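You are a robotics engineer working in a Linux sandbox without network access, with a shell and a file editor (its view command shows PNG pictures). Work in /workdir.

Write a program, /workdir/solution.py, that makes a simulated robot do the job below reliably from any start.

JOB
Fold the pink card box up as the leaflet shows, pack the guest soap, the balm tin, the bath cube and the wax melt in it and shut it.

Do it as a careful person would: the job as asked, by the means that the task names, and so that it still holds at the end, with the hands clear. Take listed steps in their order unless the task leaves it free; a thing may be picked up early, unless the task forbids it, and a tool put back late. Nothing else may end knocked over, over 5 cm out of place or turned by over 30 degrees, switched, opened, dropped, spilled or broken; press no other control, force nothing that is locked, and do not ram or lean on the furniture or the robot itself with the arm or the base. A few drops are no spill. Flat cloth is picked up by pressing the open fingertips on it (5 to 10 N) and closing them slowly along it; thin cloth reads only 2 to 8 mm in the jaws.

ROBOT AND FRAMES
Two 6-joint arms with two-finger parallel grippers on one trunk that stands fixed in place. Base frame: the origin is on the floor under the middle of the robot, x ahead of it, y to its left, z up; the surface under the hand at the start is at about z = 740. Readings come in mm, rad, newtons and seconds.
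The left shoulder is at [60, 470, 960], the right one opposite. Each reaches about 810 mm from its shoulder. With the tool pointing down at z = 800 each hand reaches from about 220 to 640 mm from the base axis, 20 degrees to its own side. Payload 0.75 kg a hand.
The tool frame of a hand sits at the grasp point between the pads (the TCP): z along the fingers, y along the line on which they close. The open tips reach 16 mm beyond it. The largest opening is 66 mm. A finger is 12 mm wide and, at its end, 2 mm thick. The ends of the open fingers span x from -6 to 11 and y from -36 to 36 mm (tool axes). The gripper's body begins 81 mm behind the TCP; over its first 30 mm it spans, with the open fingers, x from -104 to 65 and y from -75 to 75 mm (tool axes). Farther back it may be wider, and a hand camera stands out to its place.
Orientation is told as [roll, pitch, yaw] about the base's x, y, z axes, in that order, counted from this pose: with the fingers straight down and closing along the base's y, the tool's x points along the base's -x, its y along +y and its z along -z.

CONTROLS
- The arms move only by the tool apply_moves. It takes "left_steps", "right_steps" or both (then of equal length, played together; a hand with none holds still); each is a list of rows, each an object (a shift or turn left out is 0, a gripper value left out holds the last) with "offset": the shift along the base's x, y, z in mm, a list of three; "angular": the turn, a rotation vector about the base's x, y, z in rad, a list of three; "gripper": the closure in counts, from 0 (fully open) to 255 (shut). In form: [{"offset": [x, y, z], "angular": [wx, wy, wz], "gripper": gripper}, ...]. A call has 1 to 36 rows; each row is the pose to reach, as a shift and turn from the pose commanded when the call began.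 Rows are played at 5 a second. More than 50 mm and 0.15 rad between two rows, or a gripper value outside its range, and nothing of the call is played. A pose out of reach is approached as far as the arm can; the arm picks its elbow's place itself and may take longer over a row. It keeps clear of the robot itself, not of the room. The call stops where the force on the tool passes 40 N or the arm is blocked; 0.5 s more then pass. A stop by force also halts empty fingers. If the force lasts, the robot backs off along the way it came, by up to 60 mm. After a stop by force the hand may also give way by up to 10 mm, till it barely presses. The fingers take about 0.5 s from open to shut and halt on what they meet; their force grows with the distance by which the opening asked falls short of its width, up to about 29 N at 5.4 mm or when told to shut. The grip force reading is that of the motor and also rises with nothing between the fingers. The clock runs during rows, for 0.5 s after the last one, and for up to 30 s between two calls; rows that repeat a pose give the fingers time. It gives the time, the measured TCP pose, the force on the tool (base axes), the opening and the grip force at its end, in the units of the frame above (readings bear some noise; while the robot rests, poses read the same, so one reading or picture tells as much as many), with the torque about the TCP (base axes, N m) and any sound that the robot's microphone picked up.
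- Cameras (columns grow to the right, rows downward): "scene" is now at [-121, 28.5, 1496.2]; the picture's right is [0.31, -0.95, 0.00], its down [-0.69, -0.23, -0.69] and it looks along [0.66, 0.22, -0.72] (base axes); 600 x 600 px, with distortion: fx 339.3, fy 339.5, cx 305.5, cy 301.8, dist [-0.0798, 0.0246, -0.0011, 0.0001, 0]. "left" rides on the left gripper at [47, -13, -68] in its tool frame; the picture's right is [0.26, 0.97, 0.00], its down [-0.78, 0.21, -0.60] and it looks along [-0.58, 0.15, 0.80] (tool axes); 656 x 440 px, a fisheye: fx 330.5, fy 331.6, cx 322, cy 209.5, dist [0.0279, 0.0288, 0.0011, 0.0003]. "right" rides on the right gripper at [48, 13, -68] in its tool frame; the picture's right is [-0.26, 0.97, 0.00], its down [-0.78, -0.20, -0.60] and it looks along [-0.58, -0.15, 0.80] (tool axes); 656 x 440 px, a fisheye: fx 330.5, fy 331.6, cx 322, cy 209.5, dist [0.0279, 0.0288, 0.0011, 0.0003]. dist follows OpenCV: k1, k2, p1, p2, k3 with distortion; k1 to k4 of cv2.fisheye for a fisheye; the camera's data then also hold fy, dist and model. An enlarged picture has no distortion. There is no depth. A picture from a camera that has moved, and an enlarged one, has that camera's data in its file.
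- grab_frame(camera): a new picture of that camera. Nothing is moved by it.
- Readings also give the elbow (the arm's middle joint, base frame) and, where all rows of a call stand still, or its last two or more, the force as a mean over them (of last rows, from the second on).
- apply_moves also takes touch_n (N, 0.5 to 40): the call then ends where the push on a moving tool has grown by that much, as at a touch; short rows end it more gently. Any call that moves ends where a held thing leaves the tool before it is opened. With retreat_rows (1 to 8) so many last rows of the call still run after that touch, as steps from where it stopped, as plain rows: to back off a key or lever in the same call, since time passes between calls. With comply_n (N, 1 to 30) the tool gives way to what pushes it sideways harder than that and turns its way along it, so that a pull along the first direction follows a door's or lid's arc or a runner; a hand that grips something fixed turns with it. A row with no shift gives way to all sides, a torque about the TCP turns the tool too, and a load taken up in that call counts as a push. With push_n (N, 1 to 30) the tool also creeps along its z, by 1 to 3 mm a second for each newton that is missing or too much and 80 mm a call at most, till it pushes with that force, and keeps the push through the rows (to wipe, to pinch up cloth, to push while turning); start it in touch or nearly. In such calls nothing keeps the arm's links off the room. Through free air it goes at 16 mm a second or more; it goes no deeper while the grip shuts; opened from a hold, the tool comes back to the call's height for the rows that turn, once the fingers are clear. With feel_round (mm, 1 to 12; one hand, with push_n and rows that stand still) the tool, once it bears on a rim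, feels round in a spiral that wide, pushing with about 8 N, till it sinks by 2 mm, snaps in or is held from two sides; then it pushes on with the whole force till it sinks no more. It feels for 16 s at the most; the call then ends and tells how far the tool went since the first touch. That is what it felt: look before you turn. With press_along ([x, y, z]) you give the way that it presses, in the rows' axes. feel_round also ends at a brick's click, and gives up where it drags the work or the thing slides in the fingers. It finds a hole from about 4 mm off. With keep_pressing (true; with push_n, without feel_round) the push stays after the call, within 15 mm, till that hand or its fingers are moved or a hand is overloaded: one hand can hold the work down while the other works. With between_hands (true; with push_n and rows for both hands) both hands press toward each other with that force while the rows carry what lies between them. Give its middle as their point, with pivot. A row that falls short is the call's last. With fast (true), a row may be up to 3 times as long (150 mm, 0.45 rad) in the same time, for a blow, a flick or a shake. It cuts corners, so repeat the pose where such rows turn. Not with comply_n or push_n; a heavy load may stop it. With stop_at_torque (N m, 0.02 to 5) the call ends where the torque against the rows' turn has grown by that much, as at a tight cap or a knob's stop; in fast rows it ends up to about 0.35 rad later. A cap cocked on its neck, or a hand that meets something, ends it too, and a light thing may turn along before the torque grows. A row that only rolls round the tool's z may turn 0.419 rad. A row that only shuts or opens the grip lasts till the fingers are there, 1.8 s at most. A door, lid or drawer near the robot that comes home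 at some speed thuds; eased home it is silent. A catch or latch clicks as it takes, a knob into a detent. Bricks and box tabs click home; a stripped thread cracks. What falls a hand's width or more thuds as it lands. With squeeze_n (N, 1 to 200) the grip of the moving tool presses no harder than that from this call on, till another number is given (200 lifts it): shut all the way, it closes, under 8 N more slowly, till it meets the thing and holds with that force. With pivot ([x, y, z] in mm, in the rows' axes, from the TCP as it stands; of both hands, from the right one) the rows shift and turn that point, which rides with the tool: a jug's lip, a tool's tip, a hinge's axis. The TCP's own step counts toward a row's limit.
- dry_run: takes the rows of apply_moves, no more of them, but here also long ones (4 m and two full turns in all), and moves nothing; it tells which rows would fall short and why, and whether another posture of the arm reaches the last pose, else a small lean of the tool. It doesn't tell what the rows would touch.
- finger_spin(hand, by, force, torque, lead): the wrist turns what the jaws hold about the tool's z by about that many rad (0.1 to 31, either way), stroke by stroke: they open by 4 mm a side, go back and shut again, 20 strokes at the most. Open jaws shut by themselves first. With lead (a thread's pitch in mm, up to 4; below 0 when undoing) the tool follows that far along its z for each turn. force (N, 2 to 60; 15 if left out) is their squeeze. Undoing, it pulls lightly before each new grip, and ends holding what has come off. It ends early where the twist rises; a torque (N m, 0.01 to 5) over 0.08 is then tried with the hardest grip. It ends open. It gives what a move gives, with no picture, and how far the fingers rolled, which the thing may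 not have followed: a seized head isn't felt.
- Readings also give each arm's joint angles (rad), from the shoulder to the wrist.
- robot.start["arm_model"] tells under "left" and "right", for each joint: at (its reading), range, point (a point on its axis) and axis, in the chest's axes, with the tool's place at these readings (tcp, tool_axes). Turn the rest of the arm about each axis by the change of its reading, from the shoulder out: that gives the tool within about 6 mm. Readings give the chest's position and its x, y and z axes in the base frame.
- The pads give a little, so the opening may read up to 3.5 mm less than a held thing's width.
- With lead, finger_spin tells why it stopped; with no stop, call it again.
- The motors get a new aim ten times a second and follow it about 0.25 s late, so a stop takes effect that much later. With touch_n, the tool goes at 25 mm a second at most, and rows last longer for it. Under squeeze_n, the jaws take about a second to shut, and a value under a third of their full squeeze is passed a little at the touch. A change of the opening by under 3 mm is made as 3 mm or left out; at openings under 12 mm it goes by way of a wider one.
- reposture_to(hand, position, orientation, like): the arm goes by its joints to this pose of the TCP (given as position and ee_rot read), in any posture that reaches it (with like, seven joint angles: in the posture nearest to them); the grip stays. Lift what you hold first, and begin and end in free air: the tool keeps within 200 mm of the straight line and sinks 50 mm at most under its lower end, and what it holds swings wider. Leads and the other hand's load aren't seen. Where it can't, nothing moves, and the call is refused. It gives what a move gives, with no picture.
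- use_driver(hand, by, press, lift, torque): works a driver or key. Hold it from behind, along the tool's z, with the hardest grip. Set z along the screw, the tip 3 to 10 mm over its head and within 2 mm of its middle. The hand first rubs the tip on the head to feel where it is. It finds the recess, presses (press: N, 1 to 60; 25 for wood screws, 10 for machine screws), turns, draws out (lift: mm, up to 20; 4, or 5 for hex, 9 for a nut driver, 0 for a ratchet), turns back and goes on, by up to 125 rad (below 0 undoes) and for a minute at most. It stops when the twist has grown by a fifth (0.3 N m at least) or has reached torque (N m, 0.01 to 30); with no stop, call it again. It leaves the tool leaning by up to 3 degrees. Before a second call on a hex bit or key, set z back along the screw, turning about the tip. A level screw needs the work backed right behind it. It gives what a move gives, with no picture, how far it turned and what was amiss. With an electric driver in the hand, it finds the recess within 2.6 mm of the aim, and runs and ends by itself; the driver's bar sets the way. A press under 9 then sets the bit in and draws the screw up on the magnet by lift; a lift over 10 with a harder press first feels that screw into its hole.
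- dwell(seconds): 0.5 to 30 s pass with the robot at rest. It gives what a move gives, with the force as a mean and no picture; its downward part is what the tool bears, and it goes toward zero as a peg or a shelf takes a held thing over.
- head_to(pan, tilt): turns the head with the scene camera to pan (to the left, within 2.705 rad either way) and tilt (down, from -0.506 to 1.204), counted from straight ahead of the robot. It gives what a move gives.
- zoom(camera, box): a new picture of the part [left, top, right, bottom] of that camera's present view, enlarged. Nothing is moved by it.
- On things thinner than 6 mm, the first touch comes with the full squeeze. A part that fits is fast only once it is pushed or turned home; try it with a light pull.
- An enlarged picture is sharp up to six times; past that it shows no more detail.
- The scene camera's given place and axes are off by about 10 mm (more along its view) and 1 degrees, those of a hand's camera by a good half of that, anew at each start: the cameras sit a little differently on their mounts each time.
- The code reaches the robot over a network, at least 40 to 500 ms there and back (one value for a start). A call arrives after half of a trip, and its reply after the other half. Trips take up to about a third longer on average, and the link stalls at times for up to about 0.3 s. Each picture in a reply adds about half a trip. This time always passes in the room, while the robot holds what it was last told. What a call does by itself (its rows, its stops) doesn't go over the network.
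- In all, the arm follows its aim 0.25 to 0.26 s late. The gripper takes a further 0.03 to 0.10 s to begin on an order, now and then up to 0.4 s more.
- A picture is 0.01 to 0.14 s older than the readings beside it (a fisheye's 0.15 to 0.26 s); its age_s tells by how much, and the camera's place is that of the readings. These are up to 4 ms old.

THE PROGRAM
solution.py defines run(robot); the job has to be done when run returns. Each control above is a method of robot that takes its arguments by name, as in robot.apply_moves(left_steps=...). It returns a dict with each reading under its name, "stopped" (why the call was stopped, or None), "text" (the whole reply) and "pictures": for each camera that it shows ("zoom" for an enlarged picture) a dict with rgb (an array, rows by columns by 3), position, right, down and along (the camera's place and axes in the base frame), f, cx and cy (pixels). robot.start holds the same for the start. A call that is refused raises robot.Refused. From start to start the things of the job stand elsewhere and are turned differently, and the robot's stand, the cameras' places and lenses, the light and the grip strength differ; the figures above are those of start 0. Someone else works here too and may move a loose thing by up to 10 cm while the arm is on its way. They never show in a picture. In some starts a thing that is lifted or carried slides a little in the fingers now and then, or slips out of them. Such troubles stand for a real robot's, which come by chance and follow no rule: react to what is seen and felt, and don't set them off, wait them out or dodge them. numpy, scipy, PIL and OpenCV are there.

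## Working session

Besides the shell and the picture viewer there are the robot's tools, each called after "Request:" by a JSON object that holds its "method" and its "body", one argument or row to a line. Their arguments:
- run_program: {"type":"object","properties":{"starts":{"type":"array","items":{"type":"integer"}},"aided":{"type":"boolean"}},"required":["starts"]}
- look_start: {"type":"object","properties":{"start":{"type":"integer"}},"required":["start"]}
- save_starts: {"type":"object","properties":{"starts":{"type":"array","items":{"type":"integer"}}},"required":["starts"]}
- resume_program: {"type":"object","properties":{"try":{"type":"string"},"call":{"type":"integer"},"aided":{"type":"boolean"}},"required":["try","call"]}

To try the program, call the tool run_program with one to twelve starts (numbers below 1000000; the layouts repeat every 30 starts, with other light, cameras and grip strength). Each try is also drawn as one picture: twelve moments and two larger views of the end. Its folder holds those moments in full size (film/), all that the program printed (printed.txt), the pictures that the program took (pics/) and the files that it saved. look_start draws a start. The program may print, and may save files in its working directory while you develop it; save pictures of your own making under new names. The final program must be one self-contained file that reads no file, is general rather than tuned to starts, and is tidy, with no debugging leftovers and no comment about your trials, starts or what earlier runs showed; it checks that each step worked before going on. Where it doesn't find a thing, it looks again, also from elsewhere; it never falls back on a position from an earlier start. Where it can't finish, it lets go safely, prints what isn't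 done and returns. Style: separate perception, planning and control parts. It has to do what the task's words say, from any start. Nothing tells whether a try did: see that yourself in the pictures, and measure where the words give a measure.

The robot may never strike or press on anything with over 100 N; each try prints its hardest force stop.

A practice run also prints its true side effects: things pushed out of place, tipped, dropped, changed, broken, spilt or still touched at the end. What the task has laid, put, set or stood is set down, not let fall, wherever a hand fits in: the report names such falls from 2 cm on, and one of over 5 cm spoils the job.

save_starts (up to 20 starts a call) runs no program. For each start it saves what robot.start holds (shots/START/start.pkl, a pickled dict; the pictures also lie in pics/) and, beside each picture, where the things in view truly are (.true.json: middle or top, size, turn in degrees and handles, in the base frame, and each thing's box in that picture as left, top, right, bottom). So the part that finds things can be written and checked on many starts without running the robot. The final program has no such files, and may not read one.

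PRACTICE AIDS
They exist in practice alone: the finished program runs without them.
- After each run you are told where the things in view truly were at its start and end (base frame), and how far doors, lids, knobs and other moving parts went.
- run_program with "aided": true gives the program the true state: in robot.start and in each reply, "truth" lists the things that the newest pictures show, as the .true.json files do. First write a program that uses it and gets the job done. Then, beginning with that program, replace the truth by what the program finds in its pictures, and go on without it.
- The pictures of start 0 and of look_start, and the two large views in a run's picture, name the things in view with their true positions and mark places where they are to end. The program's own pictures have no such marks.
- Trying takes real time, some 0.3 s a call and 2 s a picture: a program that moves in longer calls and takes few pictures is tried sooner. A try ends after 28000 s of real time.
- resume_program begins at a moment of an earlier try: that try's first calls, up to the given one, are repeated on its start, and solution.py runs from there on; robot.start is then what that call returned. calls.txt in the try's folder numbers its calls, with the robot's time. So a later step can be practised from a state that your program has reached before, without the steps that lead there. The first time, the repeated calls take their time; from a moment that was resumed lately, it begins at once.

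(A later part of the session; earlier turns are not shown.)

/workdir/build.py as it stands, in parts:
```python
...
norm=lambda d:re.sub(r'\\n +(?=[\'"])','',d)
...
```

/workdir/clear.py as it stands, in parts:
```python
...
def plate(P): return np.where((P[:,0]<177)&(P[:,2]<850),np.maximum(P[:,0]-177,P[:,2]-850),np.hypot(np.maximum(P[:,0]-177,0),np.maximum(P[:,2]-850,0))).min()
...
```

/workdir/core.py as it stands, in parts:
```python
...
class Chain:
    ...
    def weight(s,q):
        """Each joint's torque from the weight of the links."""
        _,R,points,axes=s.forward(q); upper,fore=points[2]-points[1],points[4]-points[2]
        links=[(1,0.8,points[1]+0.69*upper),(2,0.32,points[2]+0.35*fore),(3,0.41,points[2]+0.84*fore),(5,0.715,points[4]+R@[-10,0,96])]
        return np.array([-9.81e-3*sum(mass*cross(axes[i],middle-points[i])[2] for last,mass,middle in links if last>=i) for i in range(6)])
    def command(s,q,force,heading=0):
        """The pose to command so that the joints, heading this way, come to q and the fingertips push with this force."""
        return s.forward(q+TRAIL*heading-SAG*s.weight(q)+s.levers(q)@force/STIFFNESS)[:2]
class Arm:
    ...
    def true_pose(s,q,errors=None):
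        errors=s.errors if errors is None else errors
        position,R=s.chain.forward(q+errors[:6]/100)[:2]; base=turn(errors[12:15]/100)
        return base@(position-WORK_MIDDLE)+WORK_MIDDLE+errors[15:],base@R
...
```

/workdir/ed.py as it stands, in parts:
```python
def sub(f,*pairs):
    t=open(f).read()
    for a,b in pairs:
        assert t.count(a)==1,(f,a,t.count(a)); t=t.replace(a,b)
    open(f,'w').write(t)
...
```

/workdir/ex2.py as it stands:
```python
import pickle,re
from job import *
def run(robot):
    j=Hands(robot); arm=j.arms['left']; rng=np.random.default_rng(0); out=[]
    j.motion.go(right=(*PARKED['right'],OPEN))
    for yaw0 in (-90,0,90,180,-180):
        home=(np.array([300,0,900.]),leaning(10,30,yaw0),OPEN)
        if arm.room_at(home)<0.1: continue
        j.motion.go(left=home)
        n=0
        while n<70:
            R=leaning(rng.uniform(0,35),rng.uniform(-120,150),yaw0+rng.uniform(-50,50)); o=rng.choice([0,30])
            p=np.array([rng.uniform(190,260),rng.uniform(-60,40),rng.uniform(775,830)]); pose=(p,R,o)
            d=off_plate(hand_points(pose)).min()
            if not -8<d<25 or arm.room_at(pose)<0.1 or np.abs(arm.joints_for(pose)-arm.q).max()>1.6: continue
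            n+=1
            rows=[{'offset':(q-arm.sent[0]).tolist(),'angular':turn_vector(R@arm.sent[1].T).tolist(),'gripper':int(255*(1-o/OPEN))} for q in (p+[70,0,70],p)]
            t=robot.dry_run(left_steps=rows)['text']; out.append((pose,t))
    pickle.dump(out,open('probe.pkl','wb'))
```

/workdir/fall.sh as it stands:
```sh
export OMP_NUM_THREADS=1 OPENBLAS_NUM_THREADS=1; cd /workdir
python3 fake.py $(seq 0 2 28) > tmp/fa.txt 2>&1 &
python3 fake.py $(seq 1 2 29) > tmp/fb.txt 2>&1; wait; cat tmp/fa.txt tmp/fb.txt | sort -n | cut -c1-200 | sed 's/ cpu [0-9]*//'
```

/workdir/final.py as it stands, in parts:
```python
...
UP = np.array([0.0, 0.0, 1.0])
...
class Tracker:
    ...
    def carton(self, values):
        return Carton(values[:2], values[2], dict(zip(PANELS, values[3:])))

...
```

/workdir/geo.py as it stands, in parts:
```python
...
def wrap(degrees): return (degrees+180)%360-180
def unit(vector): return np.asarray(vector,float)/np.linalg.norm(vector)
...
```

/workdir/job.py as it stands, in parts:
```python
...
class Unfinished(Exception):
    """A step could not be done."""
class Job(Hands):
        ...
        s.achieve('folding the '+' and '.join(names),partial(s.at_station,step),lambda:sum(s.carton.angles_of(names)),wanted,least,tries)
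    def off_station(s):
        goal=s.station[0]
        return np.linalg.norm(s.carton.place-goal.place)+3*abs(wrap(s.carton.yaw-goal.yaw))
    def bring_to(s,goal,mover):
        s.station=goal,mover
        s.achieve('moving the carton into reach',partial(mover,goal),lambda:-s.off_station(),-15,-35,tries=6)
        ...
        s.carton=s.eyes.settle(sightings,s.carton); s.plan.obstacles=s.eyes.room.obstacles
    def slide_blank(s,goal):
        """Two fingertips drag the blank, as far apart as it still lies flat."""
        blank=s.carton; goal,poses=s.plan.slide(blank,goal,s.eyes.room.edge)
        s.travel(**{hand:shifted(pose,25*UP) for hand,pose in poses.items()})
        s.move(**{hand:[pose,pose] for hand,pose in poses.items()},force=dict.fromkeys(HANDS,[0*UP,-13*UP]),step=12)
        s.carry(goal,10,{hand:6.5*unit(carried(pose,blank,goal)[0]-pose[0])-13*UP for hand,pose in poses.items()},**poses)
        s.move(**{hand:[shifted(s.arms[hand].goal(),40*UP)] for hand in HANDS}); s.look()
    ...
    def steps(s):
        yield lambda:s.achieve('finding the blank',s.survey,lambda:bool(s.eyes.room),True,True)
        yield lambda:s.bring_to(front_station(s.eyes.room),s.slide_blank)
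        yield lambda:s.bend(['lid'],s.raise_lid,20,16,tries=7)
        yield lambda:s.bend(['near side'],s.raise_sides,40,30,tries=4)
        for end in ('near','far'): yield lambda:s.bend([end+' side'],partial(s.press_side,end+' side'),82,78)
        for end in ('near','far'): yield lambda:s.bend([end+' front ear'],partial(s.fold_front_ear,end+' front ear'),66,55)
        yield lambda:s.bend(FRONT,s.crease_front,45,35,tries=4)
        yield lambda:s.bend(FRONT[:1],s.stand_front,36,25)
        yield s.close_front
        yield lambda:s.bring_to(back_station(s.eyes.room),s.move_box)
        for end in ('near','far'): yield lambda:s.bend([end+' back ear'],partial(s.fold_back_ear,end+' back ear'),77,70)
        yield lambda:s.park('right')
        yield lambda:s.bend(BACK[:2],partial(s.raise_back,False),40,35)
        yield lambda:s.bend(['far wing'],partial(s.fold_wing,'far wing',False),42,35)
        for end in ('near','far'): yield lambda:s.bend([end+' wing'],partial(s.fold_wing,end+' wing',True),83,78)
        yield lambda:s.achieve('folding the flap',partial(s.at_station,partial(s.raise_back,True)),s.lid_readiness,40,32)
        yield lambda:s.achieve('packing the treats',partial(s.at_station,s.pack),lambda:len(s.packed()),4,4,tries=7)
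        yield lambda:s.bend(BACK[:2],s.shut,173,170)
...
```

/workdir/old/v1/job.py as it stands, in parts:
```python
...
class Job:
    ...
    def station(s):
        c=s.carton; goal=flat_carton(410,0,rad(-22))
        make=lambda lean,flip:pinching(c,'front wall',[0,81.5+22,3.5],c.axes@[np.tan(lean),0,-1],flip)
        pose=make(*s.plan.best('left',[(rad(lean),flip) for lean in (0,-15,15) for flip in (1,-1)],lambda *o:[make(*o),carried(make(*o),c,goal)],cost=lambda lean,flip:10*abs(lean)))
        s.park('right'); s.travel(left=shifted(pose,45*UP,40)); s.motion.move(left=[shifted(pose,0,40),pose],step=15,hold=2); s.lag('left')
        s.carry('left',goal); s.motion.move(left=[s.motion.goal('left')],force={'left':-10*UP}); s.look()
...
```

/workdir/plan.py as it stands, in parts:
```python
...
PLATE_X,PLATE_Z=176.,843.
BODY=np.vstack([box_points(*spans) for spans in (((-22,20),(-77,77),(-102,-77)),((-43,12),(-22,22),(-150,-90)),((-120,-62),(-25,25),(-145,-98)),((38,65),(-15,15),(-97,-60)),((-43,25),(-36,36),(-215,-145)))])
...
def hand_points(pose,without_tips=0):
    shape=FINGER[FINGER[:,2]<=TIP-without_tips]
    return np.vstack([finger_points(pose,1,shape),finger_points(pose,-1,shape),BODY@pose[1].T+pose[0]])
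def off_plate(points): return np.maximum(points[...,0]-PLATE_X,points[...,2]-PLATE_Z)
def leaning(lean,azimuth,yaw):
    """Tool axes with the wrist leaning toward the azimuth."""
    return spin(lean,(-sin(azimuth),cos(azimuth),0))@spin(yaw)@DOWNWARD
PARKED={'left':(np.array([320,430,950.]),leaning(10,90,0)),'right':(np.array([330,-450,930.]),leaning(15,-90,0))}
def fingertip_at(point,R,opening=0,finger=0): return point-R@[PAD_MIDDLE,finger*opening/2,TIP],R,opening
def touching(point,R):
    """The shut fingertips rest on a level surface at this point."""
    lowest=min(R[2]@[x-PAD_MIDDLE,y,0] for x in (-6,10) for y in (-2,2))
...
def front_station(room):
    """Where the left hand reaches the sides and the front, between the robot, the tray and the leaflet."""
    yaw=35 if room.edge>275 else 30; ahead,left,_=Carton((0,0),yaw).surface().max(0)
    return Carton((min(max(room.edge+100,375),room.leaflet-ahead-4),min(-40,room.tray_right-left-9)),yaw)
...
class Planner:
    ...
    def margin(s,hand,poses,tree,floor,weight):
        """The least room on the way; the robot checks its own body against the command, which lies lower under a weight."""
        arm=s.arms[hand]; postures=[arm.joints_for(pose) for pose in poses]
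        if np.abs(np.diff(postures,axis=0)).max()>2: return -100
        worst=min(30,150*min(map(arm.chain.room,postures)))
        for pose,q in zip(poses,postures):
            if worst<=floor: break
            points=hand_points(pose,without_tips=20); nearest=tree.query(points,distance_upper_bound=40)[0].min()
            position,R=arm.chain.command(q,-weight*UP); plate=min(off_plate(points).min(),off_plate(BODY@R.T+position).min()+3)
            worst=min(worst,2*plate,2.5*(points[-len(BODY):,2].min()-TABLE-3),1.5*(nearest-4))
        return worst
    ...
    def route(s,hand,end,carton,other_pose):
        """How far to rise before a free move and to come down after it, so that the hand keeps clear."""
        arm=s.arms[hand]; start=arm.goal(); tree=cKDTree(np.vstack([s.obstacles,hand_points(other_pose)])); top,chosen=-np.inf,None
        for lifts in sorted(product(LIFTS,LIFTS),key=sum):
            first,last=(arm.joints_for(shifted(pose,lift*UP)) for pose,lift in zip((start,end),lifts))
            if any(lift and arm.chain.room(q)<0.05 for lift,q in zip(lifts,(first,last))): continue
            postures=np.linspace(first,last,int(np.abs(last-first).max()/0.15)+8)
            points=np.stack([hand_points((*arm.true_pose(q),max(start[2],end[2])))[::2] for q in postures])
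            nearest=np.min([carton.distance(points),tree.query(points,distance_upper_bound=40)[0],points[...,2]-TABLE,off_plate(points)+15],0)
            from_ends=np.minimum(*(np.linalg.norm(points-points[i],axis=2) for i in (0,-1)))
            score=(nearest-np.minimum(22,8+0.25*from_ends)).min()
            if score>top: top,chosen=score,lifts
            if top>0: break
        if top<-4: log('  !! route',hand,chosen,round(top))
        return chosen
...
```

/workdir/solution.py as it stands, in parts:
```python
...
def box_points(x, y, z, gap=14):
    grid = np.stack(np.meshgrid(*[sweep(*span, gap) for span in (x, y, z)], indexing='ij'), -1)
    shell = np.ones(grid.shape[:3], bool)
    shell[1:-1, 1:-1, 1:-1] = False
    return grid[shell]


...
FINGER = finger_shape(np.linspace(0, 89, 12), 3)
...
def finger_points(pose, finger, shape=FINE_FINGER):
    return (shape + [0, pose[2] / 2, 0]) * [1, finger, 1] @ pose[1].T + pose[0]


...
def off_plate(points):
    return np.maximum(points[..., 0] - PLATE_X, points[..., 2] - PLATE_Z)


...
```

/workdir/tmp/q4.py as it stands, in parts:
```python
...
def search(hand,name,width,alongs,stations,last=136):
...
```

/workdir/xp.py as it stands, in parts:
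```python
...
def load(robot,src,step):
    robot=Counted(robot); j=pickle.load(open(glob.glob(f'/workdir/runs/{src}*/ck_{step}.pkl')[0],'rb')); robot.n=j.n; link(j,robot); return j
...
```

Request:
{"method": "run_program", "body": {
  "starts": [157],
  "aided": true
}}

```text
start 157: the program ran to its end; ended at 55 s after 356 calls; force stops 0; side effects: none; picture: runs/112_start157/film.png
truly, at the start (base frame, mm): pink card box middle [408.0, -66.0, 741.0], turned -180.0 degrees; guest soap middle [395.0, 257.0, 757.0], turned -91.0 degrees; pink card box inside top [408.0, -68.0, 743.0], turned -180.0 degrees; balm tin middle [461.0, 229.0, 755.0], turned -95.0 degrees; bath cube middle [529.0, 253.0, 758.0], turned -102.0 degrees; wax melt middle [595.0, 227.0, 755.0], turned -89.0 degrees; pink card box right side middle [286.0, -67.0, 741.0], turned to 0.0 degrees (shut 90.0, open 0.0); pink card box front wall middle [408.0, 41.0, 741.0], turned to -0.0 degrees (shut 90.0, open 0.0); pink card box right front ear middle [286.0, 40.0, 741.0], turned to -0.0 degrees (shut 90.0, open 0.0); pink card box wall top middle [408.0, 70.0, 741.0], turned to -0.0 degrees (shut 90.0, open 0.0); pink card box inner wall middle [408.0, 98.0, 741.0], turned to -0.0 degrees (shut 90.0, open 0.0); pink card box back wall middle [409.0, -174.0, 741.0], turned to -0.0 degrees (shut 90.0, open 0.0); pink card box right back ear middle [287.0, -174.0, 741.0], turned to 0.0 degrees (shut 90.0, open 0.0); pink card box left side middle [531.0, -66.0, 741.0], turned to 0.0 degrees (shut 90.0, open 0.0); pink card box left front ear middle [530.0, 42.0, 741.0], turned to -0.0 degrees (shut 90.0, open 0.0); pink card box left back ear middle [531.0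, -173.0, 741.0], turned to 0.0 degrees (shut 90.0, open 0.0)
truly, at the end (base frame, mm): pink card box middle [408.0, -66.0, 741.0], turned -180.0 degrees; guest soap middle [395.0, 257.0, 757.0], turned -91.0 degrees; pink card box inside top [408.0, -68.0, 743.0], turned -180.0 degrees; balm tin middle [461.0, 229.0, 755.0], turned -95.0 degrees; bath cube middle [529.0, 253.0, 758.0], turned -102.0 degrees; wax melt middle [595.0, 227.0, 755.0], turned -89.0 degrees; pink card box right front ear middle [286.0, 40.0, 741.0], turned to -0.0 degrees (shut 90.0, open 0.0); pink card box right side middle [286.0, -67.0, 741.0], turned to 0.0 degrees (shut 90.0, open 0.0); pink card box front wall middle [408.0, 41.0, 741.0], turned to -0.0 degrees (shut 90.0, open 0.0); pink card box wall top middle [408.0, 70.0, 741.0], turned to -0.0 degrees (shut 90.0, open 0.0); pink card box lid flap middle [410.0, -373.0, 741.0], turned to 0.0 degrees (shut 90.0, open 0.0); pink card box inner wall middle [408.0, 98.0, 741.0], turned to -0.0 degrees (shut 90.0, open 0.0); pink card box right back ear middle [287.0, -174.0, 741.0], turned to 0.0 degrees (shut 90.0, open 0.0); pink card box right lid wing middle [298.0, -280.0, 741.0], turned to 0.0 degrees (shut 90.0, open 0.0); pink card box back wall middle [409.0, -174.0, 741.0], turned to -0.0 degrees (shut 90.0, open 0.0); pink card box lid middle [410.0, -276.0, 741.0], turned to 0.0 degrees (shut 90.0, open 0.0)
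truly, parts that move: pink card box right side turns from 90 (shut) to 0 (open) degrees: 0 at the start, 0 to 0 on the way, 0 at the end; pink card box front wall turns from 90 (shut) to 0 (open) degrees: -0 at the start, -0 to -0 on the way, -0 at the end; pink card box right front ear turns from 90 (shut) to 0 (open) degrees: -0 at the start, -0 to -0 on the way, -0 at the end; pink card box wall top turns from 90 (shut) to 0 (open) degrees: -0 at the start, -0 to -0 on the way, -0 at the end; pink card box inner wall turns from 90 (shut) to 0 (open) degrees: -0 at the start, -0 to -0 on the way, -0 at the end; pink card box back wall turns from 90 (shut) to 0 (open) degrees: -0 at the start, -0 to -0 on the way, -0 at the end; pink card box right back ear turns from 90 (shut) to 0 (open) degrees: 0 at the start, 0 to 0 on the way, 0 at the end; pink card box left side turns from 90 (shut) to 0 (open) degrees: 0 at the start, 0 to 0 on the way, 0 at the end
```

```bash
cd /workdir && cp old/final_111.py solution.py && python3 - <<'EOF'
import pickle,re,glob
from job import *
out=pickle.load(open(sorted(glob.glob('runs/*_start157/probe.pkl'))[-1],'rb'))
print(len(out)); print(Counter(re.sub(r'[-\d.]+','#',t)[:110] for _,t in out).most_common(6))
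parts=[box_points(*spans) for spans in (((-22,20),(-77,77),(-102,-77)),((-43,12),(-22,22),(-150,-90)),((-120,-62),(-25,25),(-145,-98)),((38,65),(-15,15),(-97,-60)),((-43,25),(-36,36),(-215,-145)))]
rows=[]
for pose,t in out:
    m=re.search(r"row 2: the arm would meet the robot's body; short by ([\d.]+)",t)
    f=np.vstack([finger_points(pose,k,FINGER) for k in (1,-1)])
    ds=[off_plate(f).min()]+[off_plate(b@pose[1].T+pose[0]).min() for b in parts]
    rows.append((min(ds),int(np.argmin(ds)),float(m[1]) if m else 0,pose[2],np.round(ds)))
rows.sort(key=lambda r:r[0])
for part in range(6):
    print(part,'refused',[(round(r[0]),round(r[2])) for r in rows if r[1]==part and r[2]]); print('   ok',[round(r[0]) for r in rows if r[1]==part and not r[2]][:25])
EOF
```

```text
350
[('every row is in reach', 165), ("left hand would fall short: row # (row #: the arm would meet the robot's body; short by # mm and # rad; no cle", 164), ('left hand would fall short: row # (row #: joint # at its end (# is at the shoulder); short by # mm and # rad; ', 6), ('left hand would fall short: row #, # (row #: joint # at its end (# is at the shoulder); short by # mm and # ra', 5), ("left hand would fall short: row # (row #: the arm would meet the robot's body; short by # mm and # rad; anothe", 3), ('left hand would fall short: row #, # (row #: the arm is stretched; short by # mm and # rad; no clear posture r', 3)]
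0 refused [(-7, 31), (-7, 23), (-7, 18), (-7, 11), (-7, 20), (-7, 44), (-7, 32), (-7, 44), (-6, 34), (-6, 18), (-6, 11), (-6, 17), (-6, 26), (-5, 40), (-5, 28), (-5, 29), (-5, 47), (-5, 10), (-5, 32), (-5, 15), (-5, 35), (-5, 31), (-5, 31), (-5, 33), (-4, 20), (-4, 12), (-4, 8), (-4, 26), (-4, 16), (-4, 15), (-3, 8), (-3, 29), (-3, 16), (-3, 19), (-3, 11), (-2, 38), (-2, 26), (-2, 24), (-2, 6), (-2, 14), (-2, 8), (-2, 15), (-2, 12), (-2, 26), (-1, 36), (-1, 19), (-1, 8), (-1, 12), (-1, 29), (-1, 14), (-1, 9), (-1, 24), (-1, 15), (0, 34), (0, 11), (0, 22), (0, 19), (0, 32), (0, 15), (0, 29), (0, 16), (0, 3), (1, 17), (1, 21), (1, 6), (1, 36), (1, 15), (1, 9), (2, 17), (2, 17), (2, 31), (2, 11), (2, 19), (2, 25), (2, 25), (2, 20), (2, 36), (3, 19), (3, 5), (3, 24), (3, 6), (4, 28), (4, 8), (4, 16), (4, 9), (4, 31), (4, 16), (4, 15), (4, 15), (5, 14), (6, 28), (6, 30), (6, 14), (7, 33), (7, 11), (7, 18), (8, 24), (8, 13), (8, 29), (9, 8), (9, 29), (9, 8), (9, 11), (9, 3), (9, 8), (10, 20), (10, 8), (11, 14), (11, 10), (12, 11), (12, 3), (12, 15), (13, 8), (13, 3), (13, 5), (13, 14), (14, 5), (14, 5), (15, 13), (15, 20), (16, 6), (17, 14), (17, 13), (17, 6), (18, 3), (18, 23), (18, 21), (19, 9), (19, 9), (20, 3), (20, 6), (21, 16), (23, 11), (25, 8)]
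   ok [-8, -3, -1, 1, 1, 2, 3, 3, 4, 5, 5, 5, 5, 6, 6, 6, 6, 6, 6, 7, 7, 7, 7, 8, 8]
1 refused [(-7, 31), (-2, 6), (-1, 37), (0, 20), (0, 26), (2, 3), (3, 23), (6, 5), (7, 11), (7, 3), (8, 6), (9, 6), (11, 19), (12, 3), (13, 6), (17, 8), (18, 6)]
   ok [-4, -4, -3, 2, 3, 3, 4, 4, 6, 6, 7, 8, 11, 11, 11, 12, 14, 15, 15, 16, 16, 18, 18, 21, 21]
2 refused []
   ok [24]
3 refused [(9, 9)]
   ok [-7, 0, 4, 7, 9, 9, 10, 14, 19]
4 refused [(-8, 21), (-7, 14), (-7, 15), (-6, 17), (-4, 11), (-2, 18), (-1, 12), (2, 8), (4, 5), (4, 5), (5, 23), (9, 19), (12, 8), (15, 3), (16, 12)]
   ok [-6, 0, 1, 1, 4, 4, 4, 5, 5, 6, 7, 9, 9, 9, 10, 10, 10, 10, 11, 11, 14, 14, 14, 15, 15]
5 refused []
   ok []
```

```bash
cd /workdir && cat > tmp/fitp.py <<'EOF'
import sys; sys.path.insert(0,'/workdir')
import pickle,re,glob
from job import *
from scipy.optimize import differential_evolution
out=pickle.load(open(sorted(glob.glob('/workdir/runs/*_start157/probe.pkl'))[-1],'rb'))
D=[]
for pose,t in out:
    m=re.search(r"row 2 \(row 2: the arm would meet the robot's body; short by ([\d.]+)",t)
    if m: D.append((pose[0]+float(m[1])*unit([1,0,1]),pose[1],pose[2],1))
    elif t.startswith('every'): D.append((*pose,0))
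P=np.array([d[0] for d in D]);R=np.array([d[1] for d in D]);O=np.array([d[2] for d in D]);B=np.array([d[3] for d in D])>0
print(B.sum(),len(B))
def dist(pts,X=176,Z=843):
    a=pts[...,0]-X;b=pts[...,2]-Z
    return np.where((a>0)&(b>0),np.hypot(a,b),np.maximum(a,b))
def model(x,n):
    S=x[:4*n].reshape(n,4); pts=np.vstack([S[:,:3],S[:,:3]*[1,-1,1]]); r=np.r_[S[:,3],S[:,3]]
    return (dist(np.einsum('nij,kj->nki',R,pts)+P[:,None],*x[4*n:])-r).min(1)
for n in (1,2,3):
    def cost(x):
        d=model(x,n); return np.mean(np.where(B,np.abs(d),np.maximum(0,-d)))
    f=differential_evolution(cost,[(-100,60),(0,80),(-150,16),(0,80)]*n+[(160,190),(830,860)],seed=0,maxiter=250,popsize=12,tol=1e-4,polish=False)
    d=model(f.x,n); print(n,round(f.fun,2),f.x.round(0),np.percentile(d[B],[2,10,50,90,98]).round(1),np.sort(d[~B])[:4].round(1))
EOF
python3 tmp/fitp.py
```

```text
167 332
1 1.99 [  2.  30. -30.  48. 160. 830.] [-4.7 -3.3  0.5  7.9 13.5] [-14.9  -6.9  -6.1  -4.2]
2 1.11 [  4.  31.   1.  30.   1.  36. -46.  47. 163. 830.] [-4.5 -2.8  0.1  3.8  5.3] [-6.9 -5.3 -5.  -5. ]
3 1.1 [  1.  36. -45.  47.   3.  31.   3.  31.  14.  47. -95.  54. 162. 830.] [-4.7 -3.   0.4  3.3  5.1] [-7.9 -5.1 -5.  -4.3]
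```

```bash
cd /workdir && sed -i 's/for yaw0 in (-90,0,90,180,-180):/for yaw0,o in product((-90,0,90,180),(0,30)):/; s/leaning(10,30,yaw0),OPEN)/leaning(10,30,yaw0),o)/; s/; o=rng.choice(\[0,30\])//; s/n<70/n<50/' ex2.py && echo "import sys; sys.path.insert(0,'/workdir'); from ex2 import run" > solution.py
```

```text
(no output)
```

Request:
{"method": "run_program", "body": {
  "starts": [157],
  "aided": true
}}

```text
start 157: the program ran to its end; ended at 63 s after 409 calls; force stops 0; side effects: none; picture: runs/113_start157/film.png
truly, at the start (base frame, mm): pink card box middle [408.0, -66.0, 741.0], turned -180.0 degrees; guest soap middle [395.0, 257.0, 757.0], turned -91.0 degrees; pink card box inside top [408.0, -68.0, 743.0], turned -180.0 degrees; balm tin middle [461.0, 229.0, 755.0], turned -95.0 degrees; bath cube middle [529.0, 253.0, 758.0], turned -102.0 degrees; wax melt middle [595.0, 227.0, 755.0], turned -89.0 degrees; pink card box right side middle [286.0, -67.0, 741.0], turned to 0.0 degrees (shut 90.0, open 0.0); pink card box front wall middle [408.0, 41.0, 741.0], turned to -0.0 degrees (shut 90.0, open 0.0); pink card box right front ear middle [286.0, 40.0, 741.0], turned to -0.0 degrees (shut 90.0, open 0.0); pink card box wall top middle [408.0, 70.0, 741.0], turned to -0.0 degrees (shut 90.0, open 0.0); pink card box inner wall middle [408.0, 98.0, 741.0], turned to -0.0 degrees (shut 90.0, open 0.0); pink card box back wall middle [409.0, -174.0, 741.0], turned to -0.0 degrees (shut 90.0, open 0.0); pink card box right back ear middle [287.0, -174.0, 741.0], turned to 0.0 degrees (shut 90.0, open 0.0); pink card box left side middle [531.0, -66.0, 741.0], turned to 0.0 degrees (shut 90.0, open 0.0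); pink card box left front ear middle [530.0, 42.0, 741.0], turned to -0.0 degrees (shut 90.0, open 0.0); pink card box left back ear middle [531.0, -173.0, 741.0], turned to 0.0 degrees (shut 90.0, open 0.0)
truly, at the end (base frame, mm): pink card box middle [408.0, -66.0, 741.0], turned -180.0 degrees; guest soap middle [395.0, 257.0, 757.0], turned -91.0 degrees; pink card box inside top [408.0, -68.0, 743.0], turned -180.0 degrees; balm tin middle [461.0, 229.0, 755.0], turned -95.0 degrees; bath cube middle [529.0, 253.0, 758.0], turned -102.0 degrees; wax melt middle [595.0, 227.0, 755.0], turned -89.0 degrees; pink card box right front ear middle [286.0, 40.0, 741.0], turned to -0.0 degrees (shut 90.0, open 0.0); pink card box right side middle [286.0, -67.0, 741.0], turned to 0.0 degrees (shut 90.0, open 0.0); pink card box front wall middle [408.0, 41.0, 741.0], turned to -0.0 degrees (shut 90.0, open 0.0); pink card box wall top middle [408.0, 70.0, 741.0], turned to -0.0 degrees (shut 90.0, open 0.0); pink card box inner wall middle [408.0, 98.0, 741.0], turned to -0.0 degrees (shut 90.0, open 0.0); pink card box lid flap middle [410.0, -373.0, 741.0], turned to 0.0 degrees (shut 90.0, open 0.0); pink card box right back ear middle [287.0, -174.0, 741.0], turned to 0.0 degrees (shut 90.0, open 0.0); pink card box right lid wing middle [298.0, -280.0, 741.0], turned to 0.0 degrees (shut 90.0, open 0.0); pink card box back wall middle [409.0, -174.0, 741.0], turned to -0.0 degrees (shut 90.0, open 0.0); pink card box lid middle [410.0, -276.0, 741.0], turned to 0.0 degrees (shut 90.0, open 0.0)
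truly, parts that move: pink card box right side turns from 90 (shut) to 0 (open) degrees: 0 at the start, 0 to 0 on the way, 0 at the end; pink card box front wall turns from 90 (shut) to 0 (open) degrees: -0 at the start, -0 to -0 on the way, -0 at the end; pink card box right front ear turns from 90 (shut) to 0 (open) degrees: -0 at the start, -0 to -0 on the way, -0 at the end; pink card box wall top turns from 90 (shut) to 0 (open) degrees: -0 at the start, -0 to -0 on the way, -0 at the end; pink card box inner wall turns from 90 (shut) to 0 (open) degrees: -0 at the start, -0 to -0 on the way, -0 at the end; pink card box back wall turns from 90 (shut) to 0 (open) degrees: -0 at the start, -0 to -0 on the way, -0 at the end; pink card box right back ear turns from 90 (shut) to 0 (open) degrees: 0 at the start, 0 to 0 on the way, 0 at the end; pink card box left side turns from 90 (shut) to 0 (open) degrees: 0 at the start, 0 to 0 on the way, 0 at the end
```

```bash
cd /workdir && cp old/final_111.py solution.py && sed -i 's/^P=np.array/D=[d for d in D if d[2]==int(sys.argv[1])]\nP=np.array/; s/for n in (1,2,3)/for n in (1,2)/' tmp/fitp.py && python3 tmp/fitp.py 0 && python3 tmp/fitp.py 30
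```

```text
19 191
1 0.54 [  0.   0. -46.  28. 178. 840.] [-5.7 -3.5  0.  10.2 29.9] [-8.  -3.7 -0.3  0. ]
2 0.21 [-12.  69. -84.  19.   1.   2. -32.  29. 173. 831.] [-3.7 -1.3  0.   2.7  8.1] [-5.3 -1.6 -1.1 -0.3]
35 185
1 0.7 [  0.  14. -33.  42. 164. 830.] [-3.6 -1.7  0.8  8.7 10.9] [-5.4 -5.3 -2.9 -2.3]
2 0.53 [  3.  15. -87.  65.   1.  17. -27.  40. 161. 830.] [-3.4 -0.9  0.9  6.1  8.2] [-5.9 -4.  -2.5 -1.5]
```

```bash
cd /workdir && cat > tmp/fitq.py <<'EOF'
import sys; sys.path.insert(0,'/workdir')
import pickle,re,glob
from job import *
from scipy.optimize import differential_evolution
D=[]
for k,f in enumerate(sorted(glob.glob('/workdir/runs/*_start157/probe.pkl'))):
  for pose,t in pickle.load(open(f,'rb')):
    o=pose[2] if k else 66
    m=re.search(r"row 2 \(row 2: the arm would meet the robot's body; short by ([\d.]+)",t)
    if m: D.append((pose[0]+float(m[1])*unit([1,0,1]),pose[1],o,1,pose[0]))
    elif t.startswith('every'): D.append((pose[0],pose[1],o,0,pose[0]))
P=np.array([d[0] for d in D]);R=np.array([d[1] for d in D]);O=np.array([d[2] for d in D]);B=np.array([d[3] for d in D])>0;P0=np.array([d[4] for d in D])
def dist(pts,X=176,Z=843):
    a=pts[...,0]-X;b=pts[...,2]-Z
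    return np.where((a>0)&(b>0),np.hypot(a,b),np.maximum(a,b))
def model(x,P=P):
    ds=[]
    for y,z,r in ((O/2+x[0],x[1],x[2]),(O/2+x[0],x[3],x[4]),(O*0+x[5],x[6],x[7])):
        for s in (1,-1): ds.append(dist(P+R[:,:,1]*(s*y)[:,None]+R[:,:,2]*z,*x[8:])-r)
    return np.min(ds,0)
def cost(x):
    d=model(x); return np.mean(np.where(B,np.abs(d),np.maximum(0,-d)))
for XZ in ([(176,176.01),(843,843.01)],[(150,180),(820,850)]):
    f=differential_evolution(cost,[(-5,10),(-10,16),(0,50),(-60,-20),(10,60),(0,70),(-130,-60),(10,90)]+XZ,seed=0,maxiter=200,popsize=10,tol=1e-4,polish=False)
    d=model(f.x); d0=model(f.x,P0); print(round(f.fun,2),f.x.round(0),np.percentile(d[B],[2,10,50,90,98]).round(1),np.sort(d[~B])[:4].round(1),np.sort(d0[B])[-6:].round(1))
EOF
python3 tmp/fitq.py
```

```text
1.02 [  0.   3.  15. -50.  32.  63. -95.  21. 176. 843.] [-6.2 -3.8  0.8  5.   7. ] [-10.6  -6.7  -6.6  -6.3] [3.1 3.4 3.4 3.6 3.9 5.8]
0.98 [   1.    2.   34.  -38.   51.   70. -103.   47.  157.  824.] [-5.  -2.7  0.8  5.4  6.8] [-9.5 -9.2 -7.4 -6.4] [1.5 2.4 2.7 2.9 3.8 5.9]
```

```bash
cd /workdir && cat ed.py; bash fall.sh > tmp/before.txt; mkdir -p tmp/bf; for n in $(seq 0 29); do cp tmp/f$n/log.txt tmp/bf/$n.txt; done; cat tmp/before.txt
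```

```text
def sub(f,*pairs):
    t=open(f).read()
    for a,b in pairs:
        assert t.count(a)==1,(f,a,t.count(a)); t=t.replace(a,b)
    open(f,'w').write(t)
def cut(f,a,b,new):
    t=open(f).read(); i=t.index(a); j=t.index(b,i+1) if b else len(t); open(f,'w').write(t[:i]+new+t[j:])
0 T 621.4 
1 T 622.0 20l:5
2 T 595.2 20l:4
3 T 610.4 
4 T 614.2 
5 T 608.4 
6 T 622.0 
7 T 609.6 
8 T 3.6 1l:4 | 1:hands have no room to drag the blank | 1:UNFINISHED moving the carton into reach
9 T 620.6 
10 T 619.4 
11 T 589.4 
12 T 593.8 20l:6
13 T 608.8 
14 T 590.4 
15 T 614.2 20l:5
16 T 619.6 
17 T 609.6 
18 T 599.6 
19 T 622.2 
20 T 602.0 
21 T 620.8 
22 T 620.6 
23 T 619.6 
24 T 619.2 
25 T 625.0 
26 T 622.6 
27 T 617.8 
28 T 606.6 
29 T 607.0 
```

```bash
cd /workdir && python3 - <<'EOF'
from ed import *
sub('plan.py',
('''def off_plate(points): return np.maximum(points[...,0]-PLATE_X,points[...,2]-PLATE_Z)
''','''def off_plate(points):
    ahead,above=points[...,0]-PLATE_X,points[...,2]-PLATE_Z
    return np.where(np.minimum(ahead,above)>0,np.hypot(ahead,above),np.maximum(ahead,above))
def berth(position,R,opening):
    """How far a commanded pose is from being refused: the robot keeps balls round the hand off its plate."""
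    balls=np.array([(0,side*y,z,radius) for y,z,radius in ((opening/2,3,15),(opening/2,-50,32),(63,-95,21)) for side in (1,-1)])
    return min((off_plate(balls[:,:3]@R.T+position)-balls[:,3]).min(),off_plate(BODY@R.T+position).min()+3)
'''),
('''            position,R=arm.chain.command(q,-weight*UP); plate=min(off_plate(points).min(),off_plate(BODY@R.T+position).min()+3)
''','''            plate=min(off_plate(points).min(),berth(*arm.chain.command(q,-weight*UP),pose[2]))
'''),
('''"""The least room on the way; the robot checks its own body against the command, which lies lower under a weight."""''','''"""The least room on the way, with the hand bearing down with this weight."""'''))
EOF
for dx in 0 -10 -20 -30; do echo dx $dx; S1="(30,375,$dx,0,0)" LAST=11 M=16 python3 fake.py 7; grep -A3 "== 6" tmp/f7/log.txt | cut -c1-100; done; grep -A3 "== 6" tmp/bf/7.txt
```

```text
dx 0
7 T 298.2 cpu 7 
== 6 call 60 t 163.8
  plan left (34, 10, -80, 1) margin 22
    grip left 2 lag 0.0
== 7 call 65 t 184.4
dx -10
7 T 296.8 cpu 6 
== 6 call 59 t 162.6
  plan left (25, 10, -120, 1) margin 27
    grip left 2 lag 0.0
== 7 call 64 t 183.2
dx -20
7 T 297.6 cpu 5 4l:15 | 6l:13
== 6 call 59 t 163.2
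  plan left (25, 10, -120, 1) margin 13
    grip left 2 lag 0.0
== 7 call 64 t 183.8
dx -30
7 T 289.8 cpu 6 3r:-1 | 4l:-0 | 6l:-2
== 6 call 60 t 156.2
  plan left (25, 10, -120, 1) margin -2
    grip left 2 lag 0.0
== 7 call 65 t 176.8
== 6 call 60 t 164.0
  plan left (34, 10, 160, 1) margin 23
    grip left 2 lag 0.0
== 7 call 65 t 184.6
```

```bash
cd /workdir && python3 - <<'EOF'
from ed import *
sub('job.py',
('''    def off_station(s):
        goal=s.station[0]
        return np.linalg.norm(s.carton.place-goal.place)+3*abs(wrap(s.carton.yaw-goal.yaw))
''','''    def off_station(s):
        """A shift toward the robot counts more, since the hands have the least room there."""
        goal=s.station[0]; shift=s.carton.place-goal.place
        return np.linalg.norm(shift)+0.6*max(0,-shift[0]-4)+3*abs(wrap(s.carton.yaw-goal.yaw))
'''))
sub('plan.py',
('''            score=(nearest-np.minimum(22,8+0.25*from_ends)).min()
''','''            berths=[berth(*arm.chain.command(q,0*UP),opening) for q in postures]
            score=min((nearest-np.minimum(22,8+0.25*from_ends)).min(),min(berths)-4)
'''),
('''            points=np.stack([hand_points((*arm.true_pose(q),max(start[2],end[2])))[::2] for q in postures])
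''','''            opening=max(start[2],end[2]); points=np.stack([hand_points((*arm.true_pose(q),opening))[::2] for q in postures])
'''))
EOF
grep -h -A3 "== 6" runs/{09,10}*/log.txt | grep "plan left (" | cut -c1-22 | sort | uniq -c | sort -rn | head; bash fall.sh > tmp/after.txt; diff tmp/before.txt tmp/after.txt | grep '^>' ; for n in $(seq 0 29); do diff <(grep "plan" tmp/bf/$n.txt | sed 's/margin.*//') <(grep "plan" tmp/f$n/log.txt| sed 's/margin.*//') | grep '^[<>]' | tr -d '\n' | sed "s/  plan//g; s/^/$n /; s/$/\n/" | cut -c1-250; done
```

```text
      7   plan left (25, 0, 0,
      6   plan left (45, 0, 0,
      5   plan left (25, 10, -
      3   plan left (34, 10, -
      1   plan left (34, 10, 1
      1   plan left (34, 0, 0,
      1   plan left (25, 10, 1
      1   plan left (25, 10, 0
> 0 T 621.0 
> 1 T 613.2 20l:5
> 3 T 610.0 
> 4 T 614.0 
> 5 T 608.0 
> 7 T 609.8 
> 10 T 619.0 
> 11 T 589.2 
> 13 T 608.4 
> 14 T 598.2 
> 15 T 614.0 20l:5
> 16 T 619.4 
> 18 T 595.8 
> 23 T 619.4 
> 25 T 625.6 
> 27 T 617.4 
0 <  left (45, 0, 0, 1) >  left (25, 0, 0, 1) 
1 <  left (0, 20, 30, 90) >  left (0, 20, 30, 180) <  left (10, 60, 150) >  left (10, 90, 150) 
3 <  left (10, 60, 150) >  left (10, 90, 150) 
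4 <  left (10, 60, 150) >  left (10, 90, 150) 
5 <  left (45, 0, 0, 1) >  left (25, 0, 0, 1) 
7 <  left (10, 60, 150) >  left (10, 90, 150) <  left (34, 10, 160, 1) >  left (34, 10, -80, 1) 
10 <  left (45, 0, 0, 1) >  left (25, 0, 0, 1) 
11 <  left (10, 60, 150) >  left (10, 90, 150) 
13 <  left (45, 0, 0, 1) >  left (25, 0, 0, 1) 
14 <  left (2, 38, 30, 180) >  left (0, 0, 0, 0) >  right (0, 0, 0, 0) >  left (1, 46, 30, 180) <  left (60, 52, 28, -1) >  left (60, 45, 28, -1) <  left (25, 10, -160, 1) >  left (25, 10, 160, 1) <  left (2, 38, 30, 180) >  left (1, 46, 30, 270) <  
15 <  left (10, 60, 150) >  left (10, 90, 150) 
16 <  left (10, 60, 150) >  left (10, 90, 150) <  left (34, 10, 160, 1) >  left (34, 10, -80, 1) 
18 <  left (10, 90, 180) >  left (20, 60, 180) 
19 <  left (25, 0, 0, 1) >  left (34, 0, 0, 1) 
21 <  left (25, 0, 0, 1) >  left (34, 0, 0, 1) 
23 <  left (10, 60, 150) >  left (10, 90, 150) 
25 <  left (10, 60, 150) >  left (10, 90, 150) <  left (34, 0, 0, 1) >  left (34, 10, -80, 1) 
27 <  left (45, 0, 0, 1) >  left (25, 0, 0, 1) 
```

```bash
cd /workdir && sed -i 's/plate=min(off_plate(points).min(),berth(/plate=min(off_plate(points).min(),1.5*berth(/' plan.py && bash fall.sh > tmp/after.txt; grep ':' tmp/after.txt; for n in $(seq 0 29); do diff <(grep "plan" tmp/bf/$n.txt | sed 's/margin.*//') <(grep "plan" tmp/f$n/log.txt| sed 's/margin.*//') | grep '^[<>]' | tr -d '\n' | sed "s/  plan//g; s/^/$n /; s/$/\n/" | cut -c1-200; done; python3 - <<'EOF'
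import pickle,sys
sys.path.insert(0,'/workdir')
import dev
from job import *
L=pickle.load(open('tmp/layouts2.pkl','rb'))
for n in range(30):
    b,r,t=L[n]; f=front_station(r); print(n,b.place.round(),round(b.yaw),'edge',r.edge,'leaf',r.leaflet,'tray',r.tray[:2].round(),r.tray_yaw,round(r.tray_right),'st',f.place.round(),f.yaw)
EOF
ls shots/8/pics
```

```text
1 T 621.8 20l:5
2 T 595.2 20l:4
8 T 3.6 1l:4 | 1:hands have no room to drag the blank | 1:UNFINISHED moving the carton into reach
12 T 593.8 20l:6
15 T 614.0 20l:5
0 <  left (45, 0, 0, 1) >  left (25, 0, 0, 1) 
1 <  left (10, 60, 150) >  left (10, 90, 150) 
3 <  left (10, 60, 150) >  left (10, 90, 150) 
4 <  left (10, 60, 150) >  left (10, 90, 150) 
5 <  left (45, 0, 0, 1) >  left (25, 0, 0, 1) 
7 <  left (10, 60, 150) >  left (10, 90, 150) <  left (34, 10, 160, 1) >  left (34, 10, -80, 1) 
10 <  left (45, 0, 0, 1) >  left (25, 0, 0, 1) 
11 <  left (10, 60, 150) >  left (10, 90, 150) 
13 <  left (45, 0, 0, 1) >  left (25, 0, 0, 1) 
14 <  left (2, 38, 30, 180) >  left (0, 0, 0, 0) >  right (0, 0, 0, 0) >  left (1, 46, 30, 180) <  left (60, 52, 28, -1) >  left (60, 45, 28, -1) <  left (25, 10, -160, 1) >  left (25, 10, 160, 1) <  
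15 <  left (10, 60, 150) >  left (10, 90, 150) 
16 <  left (10, 60, 150) >  left (10, 90, 150) <  left (34, 10, 160, 1) >  left (34, 10, -80, 1) 
18 <  left (10, 90, 180) >  left (20, 60, 180) 
19 <  left (25, 0, 0, 1) >  left (34, 0, 0, 1) 
21 <  left (25, 0, 0, 1) >  left (34, 0, 0, 1) 
23 <  left (10, 60, 150) >  left (10, 90, 150) 
25 <  left (10, 60, 150) >  left (10, 90, 150) <  left (34, 0, 0, 1) >  left (34, 10, -80, 1) 
27 <  left (45, 0, 0, 1) >  left (25, 0, 0, 1) 
0 [493. -20.] 9 edge 300.0 leaf 660.0 tray [488. 282.] 176.0 207 st [397. -40.] 35
1 [468.  -6.] -8 edge 255.0 leaf 630.0 tray [424. 322.] 178.0 251 st [375. -40.] 30
2 [438. -58.] -11 edge 305.0 leaf 690.0 tray [543. 277.] 176.0 202 st [405. -40.] 35
3 [418. -46.] -6 edge 250.0 leaf 640.0 tray [439. 267.] 8.0 182 st [375. -40.] 30
4 [ 402. -102.] 3 edge 255.0 leaf 630.0 tray [429. 228.] 176.0 152 st [375. -57.] 30
5 [441. -62.] 22 edge 300.0 leaf 680.0 tray [484. 267.] 10.0 177 st [400. -40.] 35
6 [420. -54.] -28 edge 250.0 leaf 630.0 tray [444. 277.] 2.0 207 st [375. -40.] 30
7 [408. -66.] 0 edge 255.0 leaf 650.0 tray [488. 233.] 176.0 157 st [375. -52.] 30
8 [ 289. -251.] -55 edge 230.0 leaf 385.0 tray [523.  35.] 56.0 -126 st [ 135. -335.] 30
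9 [462. -11.] 6 edge 300.0 leaf 690.0 tray [479. 277.] 4.0 202 st [400. -40.] 35
10 [436. -37.] -4 edge 300.0 leaf 700.0 tray [493. 262.] 172.0 177 st [400. -40.] 35
11 [440. -47.] -20 edge 250.0 leaf 635.0 tray [439. 272.] 172.0 187 st [375. -40.] 30
12 [406. -98.] -19 edge 250.0 leaf 615.0 tray [439. 213.] 178.0 142 st [365. -67.] 30
13 [438. -22.] 19 edge 300.0 leaf 685.0 tray [498. 287.] 0.0 222 st [400. -40.] 35
14 [395. -88.] 19 edge 250.0 leaf 620.0 tray [429. 228.] 176.0 152 st [370. -57.] 30
15 [459. -57.] 6 edge 250.0 leaf 635.0 tray [449. 257.] 2.0 187 st [375. -40.] 30
16 [434. -85.] -13 edge 255.0 leaf 640.0 tray [434. 218.] 0.0 153 st [375. -56.] 30
17 [ 472. -157.] 3 edge 255.0 leaf 615.0 tray [434. 233.] 4.0 157 st [365. -52.] 30
18 [485.  -6.] -11 edge 300.0 leaf 675.0 tray [488. 267.] 170.0 177 st [400. -40.] 35
19 [472. -44.] 4 edge 305.0 leaf 680.0 tray [498. 272.] 2.0 202 st [405. -40.] 35
20 [463. -26.] -12 edge 300.0 leaf 685.0 tray [473. 257.] 0.0 192 st [400. -40.] 35
21 [479. -20.] 7 edge 305.0 leaf 710.0 tray [493. 262.] 178.0 192 st [405. -40.] 35
22 [472.  -4.] -1 edge 300.0 leaf 670.0 tray [474. 263.] 178.0 192 st [400. -40.] 35
23 [446.  29.] 2 edge 255.0 leaf 635.0 tray [414. 322.] 172.0 237 st [375. -40.] 30
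24 [457. -28.] 9 edge 300.0 leaf 685.0 tray [478. 257.] 2.0 187 st [400. -40.] 35
25 [461. -90.] -7 edge 250.0 leaf 655.0 tray [508. 228.] 176.0 152 st [375. -57.] 30
26 [461. -64.] 3 edge 300.0 leaf 705.0 tray [478. 257.] 178.0 187 st [400. -40.] 35
27 [432. -16.] 9 edge 300.0 leaf 680.0 tray [503. 262.] 2.0 192 st [400. -40.] 35
28 [463. -28.] 18 edge 300.0 leaf 725.0 tray [469. 267.] 176.0 192 st [400. -40.] 35
29 [415. -64.] -22 edge 250.0 leaf 650.0 tray [444. 227.] 0.0 162 st [375. -47.] 30
000_left.json
000_left.png
000_left.true.json
000_right.json
000_right.png
000_right.true.json
000_scene.json
000_scene.png
000_scene.true.json
```

View /workdir/shots/8/pics/000_scene.png

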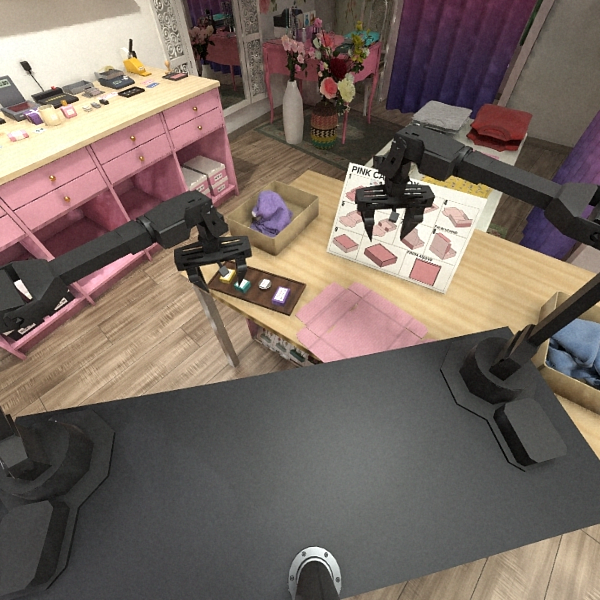

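```bash
cd /workdir && python3 - <<'EOF'
from ed import *
sub('job.py',
('''    def slide_blank(s,goal):
''','''    def place_blank(s):
        station=front_station(s.eyes.room)
        if station.place[0]<PLATE_X+130: raise Unfinished('finding a free place on the table that both hands reach')
        s.bring_to(station,s.slide_blank)
    def slide_blank(s,goal):
'''),
("        yield lambda:s.bring_to(front_station(s.eyes.room),s.slide_blank)\n","        yield s.place_blank\n"))
EOF
python3 build.py tmp/built.py; awk 'length>116 {print FILENAME":"NR": "length": "$0}' tmp/built.py
```

```text
2644 lines; [(149, 121), (319, 134), (474, 134), (499, 129), (523, 123), (678, 121), (779, 123), (813, 123), (1138, 123), (1244, 124), (1679, 123), (1738, 122), (1819, 122), (2288, 121)]
tmp/built.py:149: 121:     """Each panel's parent, a point of its crease, the way out from the crease and its outline, all in the flat blank."""
tmp/built.py:319: 134:     """A picture, the axes and position of its camera, and where it shows pink card (1), something else (-1) or the dark robot (0)."""
tmp/built.py:446: 119:     """The carton, shifted and turned to where it best matches the pink of the view, and how well it does (up to 1)."""
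tmp/built.py:474: 134:     """Where the pink ends near each pixel, or dips if card lies behind; how sharply it does; and whether the place is in the open."""
tmp/built.py:499: 129:     """The camera that lays the blank's rim on the picture and the weights of its six values, or None if the rim does not fit."""
tmp/built.py:523: 123:     """Sets each arm's errors so that its camera stands where the sightings put it, and tells where the blank lies then."""
tmp/built.py:579: 119:     """The table's near edge, the tray, the foot of the leaning leaflet, and points on what the hands must keep off."""
tmp/built.py:678: 121:     """Points on the rims of all panels in the flat blank, the ways outward and along at each, and its panel's number."""
tmp/built.py:764: 119:         """Counts the pink that the carton covers and the rims that are seen, against how unexpected its angles are."""
tmp/built.py:779: 123:         """Draws the rims to where the pink ends; notes how many points of each panel are in the open, and how many fit."""
tmp/built.py:813: 123:         """Tries other angles for the creases that have been moved and for the panels that are not where they should be."""
tmp/built.py:1090: 117:     """On a treat that stands on this point, with the wrist leaning toward the yaw and the jaws closing across it."""
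tmp/built.py:1138: 123:         """With open jaws, till the lower finger lies under the edge: closely, if the blank has had to be lifted for it."""
tmp/built.py:1244: 124:     Keys: the three creases, tilt of the hand, slack of the outer finger, loads back and down, and the inner finger's place.
tmp/built.py:1581: 118:         """A grip on the lifted edge that can turn the panel to its last angle and follow it into the later states."""
tmp/built.py:1679: 123:         """A pose that holds the front wall down, and the lean and flip with which the same hand then tucks the flap in."""
tmp/built.py:1738: 122: # For each joint: how far friction makes it trail (rad), its sag under load (rad per N m) and its stiffness (N m per rad).
tmp/built.py:1819: 122:         """The pose to command so that the joints, heading this way, come to q and the fingertips push with this force."""
tmp/built.py:1826: 117:     Its errors are those of the six joints, of the camera's mount and of its base, with turns in hundredths of a rad.
tmp/built.py:2288: 121:         """The left hand folds the far side and lifts the blank by it, so that the right hand gets under the near one."""
tmp/built.py:2345: 119:         """Breaks the creases of the front, the wall top's most of all, so that the tabs will sink into their slots."""
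tmp/built.py:2389: 117:         """Rolls the inner wall over the ears and closes the jaws on the double wall; gives the pose of that grip."""
tmp/built.py:2421: 120:         """Till the tabs click: a light grip lets the inner wall slide down, and a firm one that rocks draws it down."""
```

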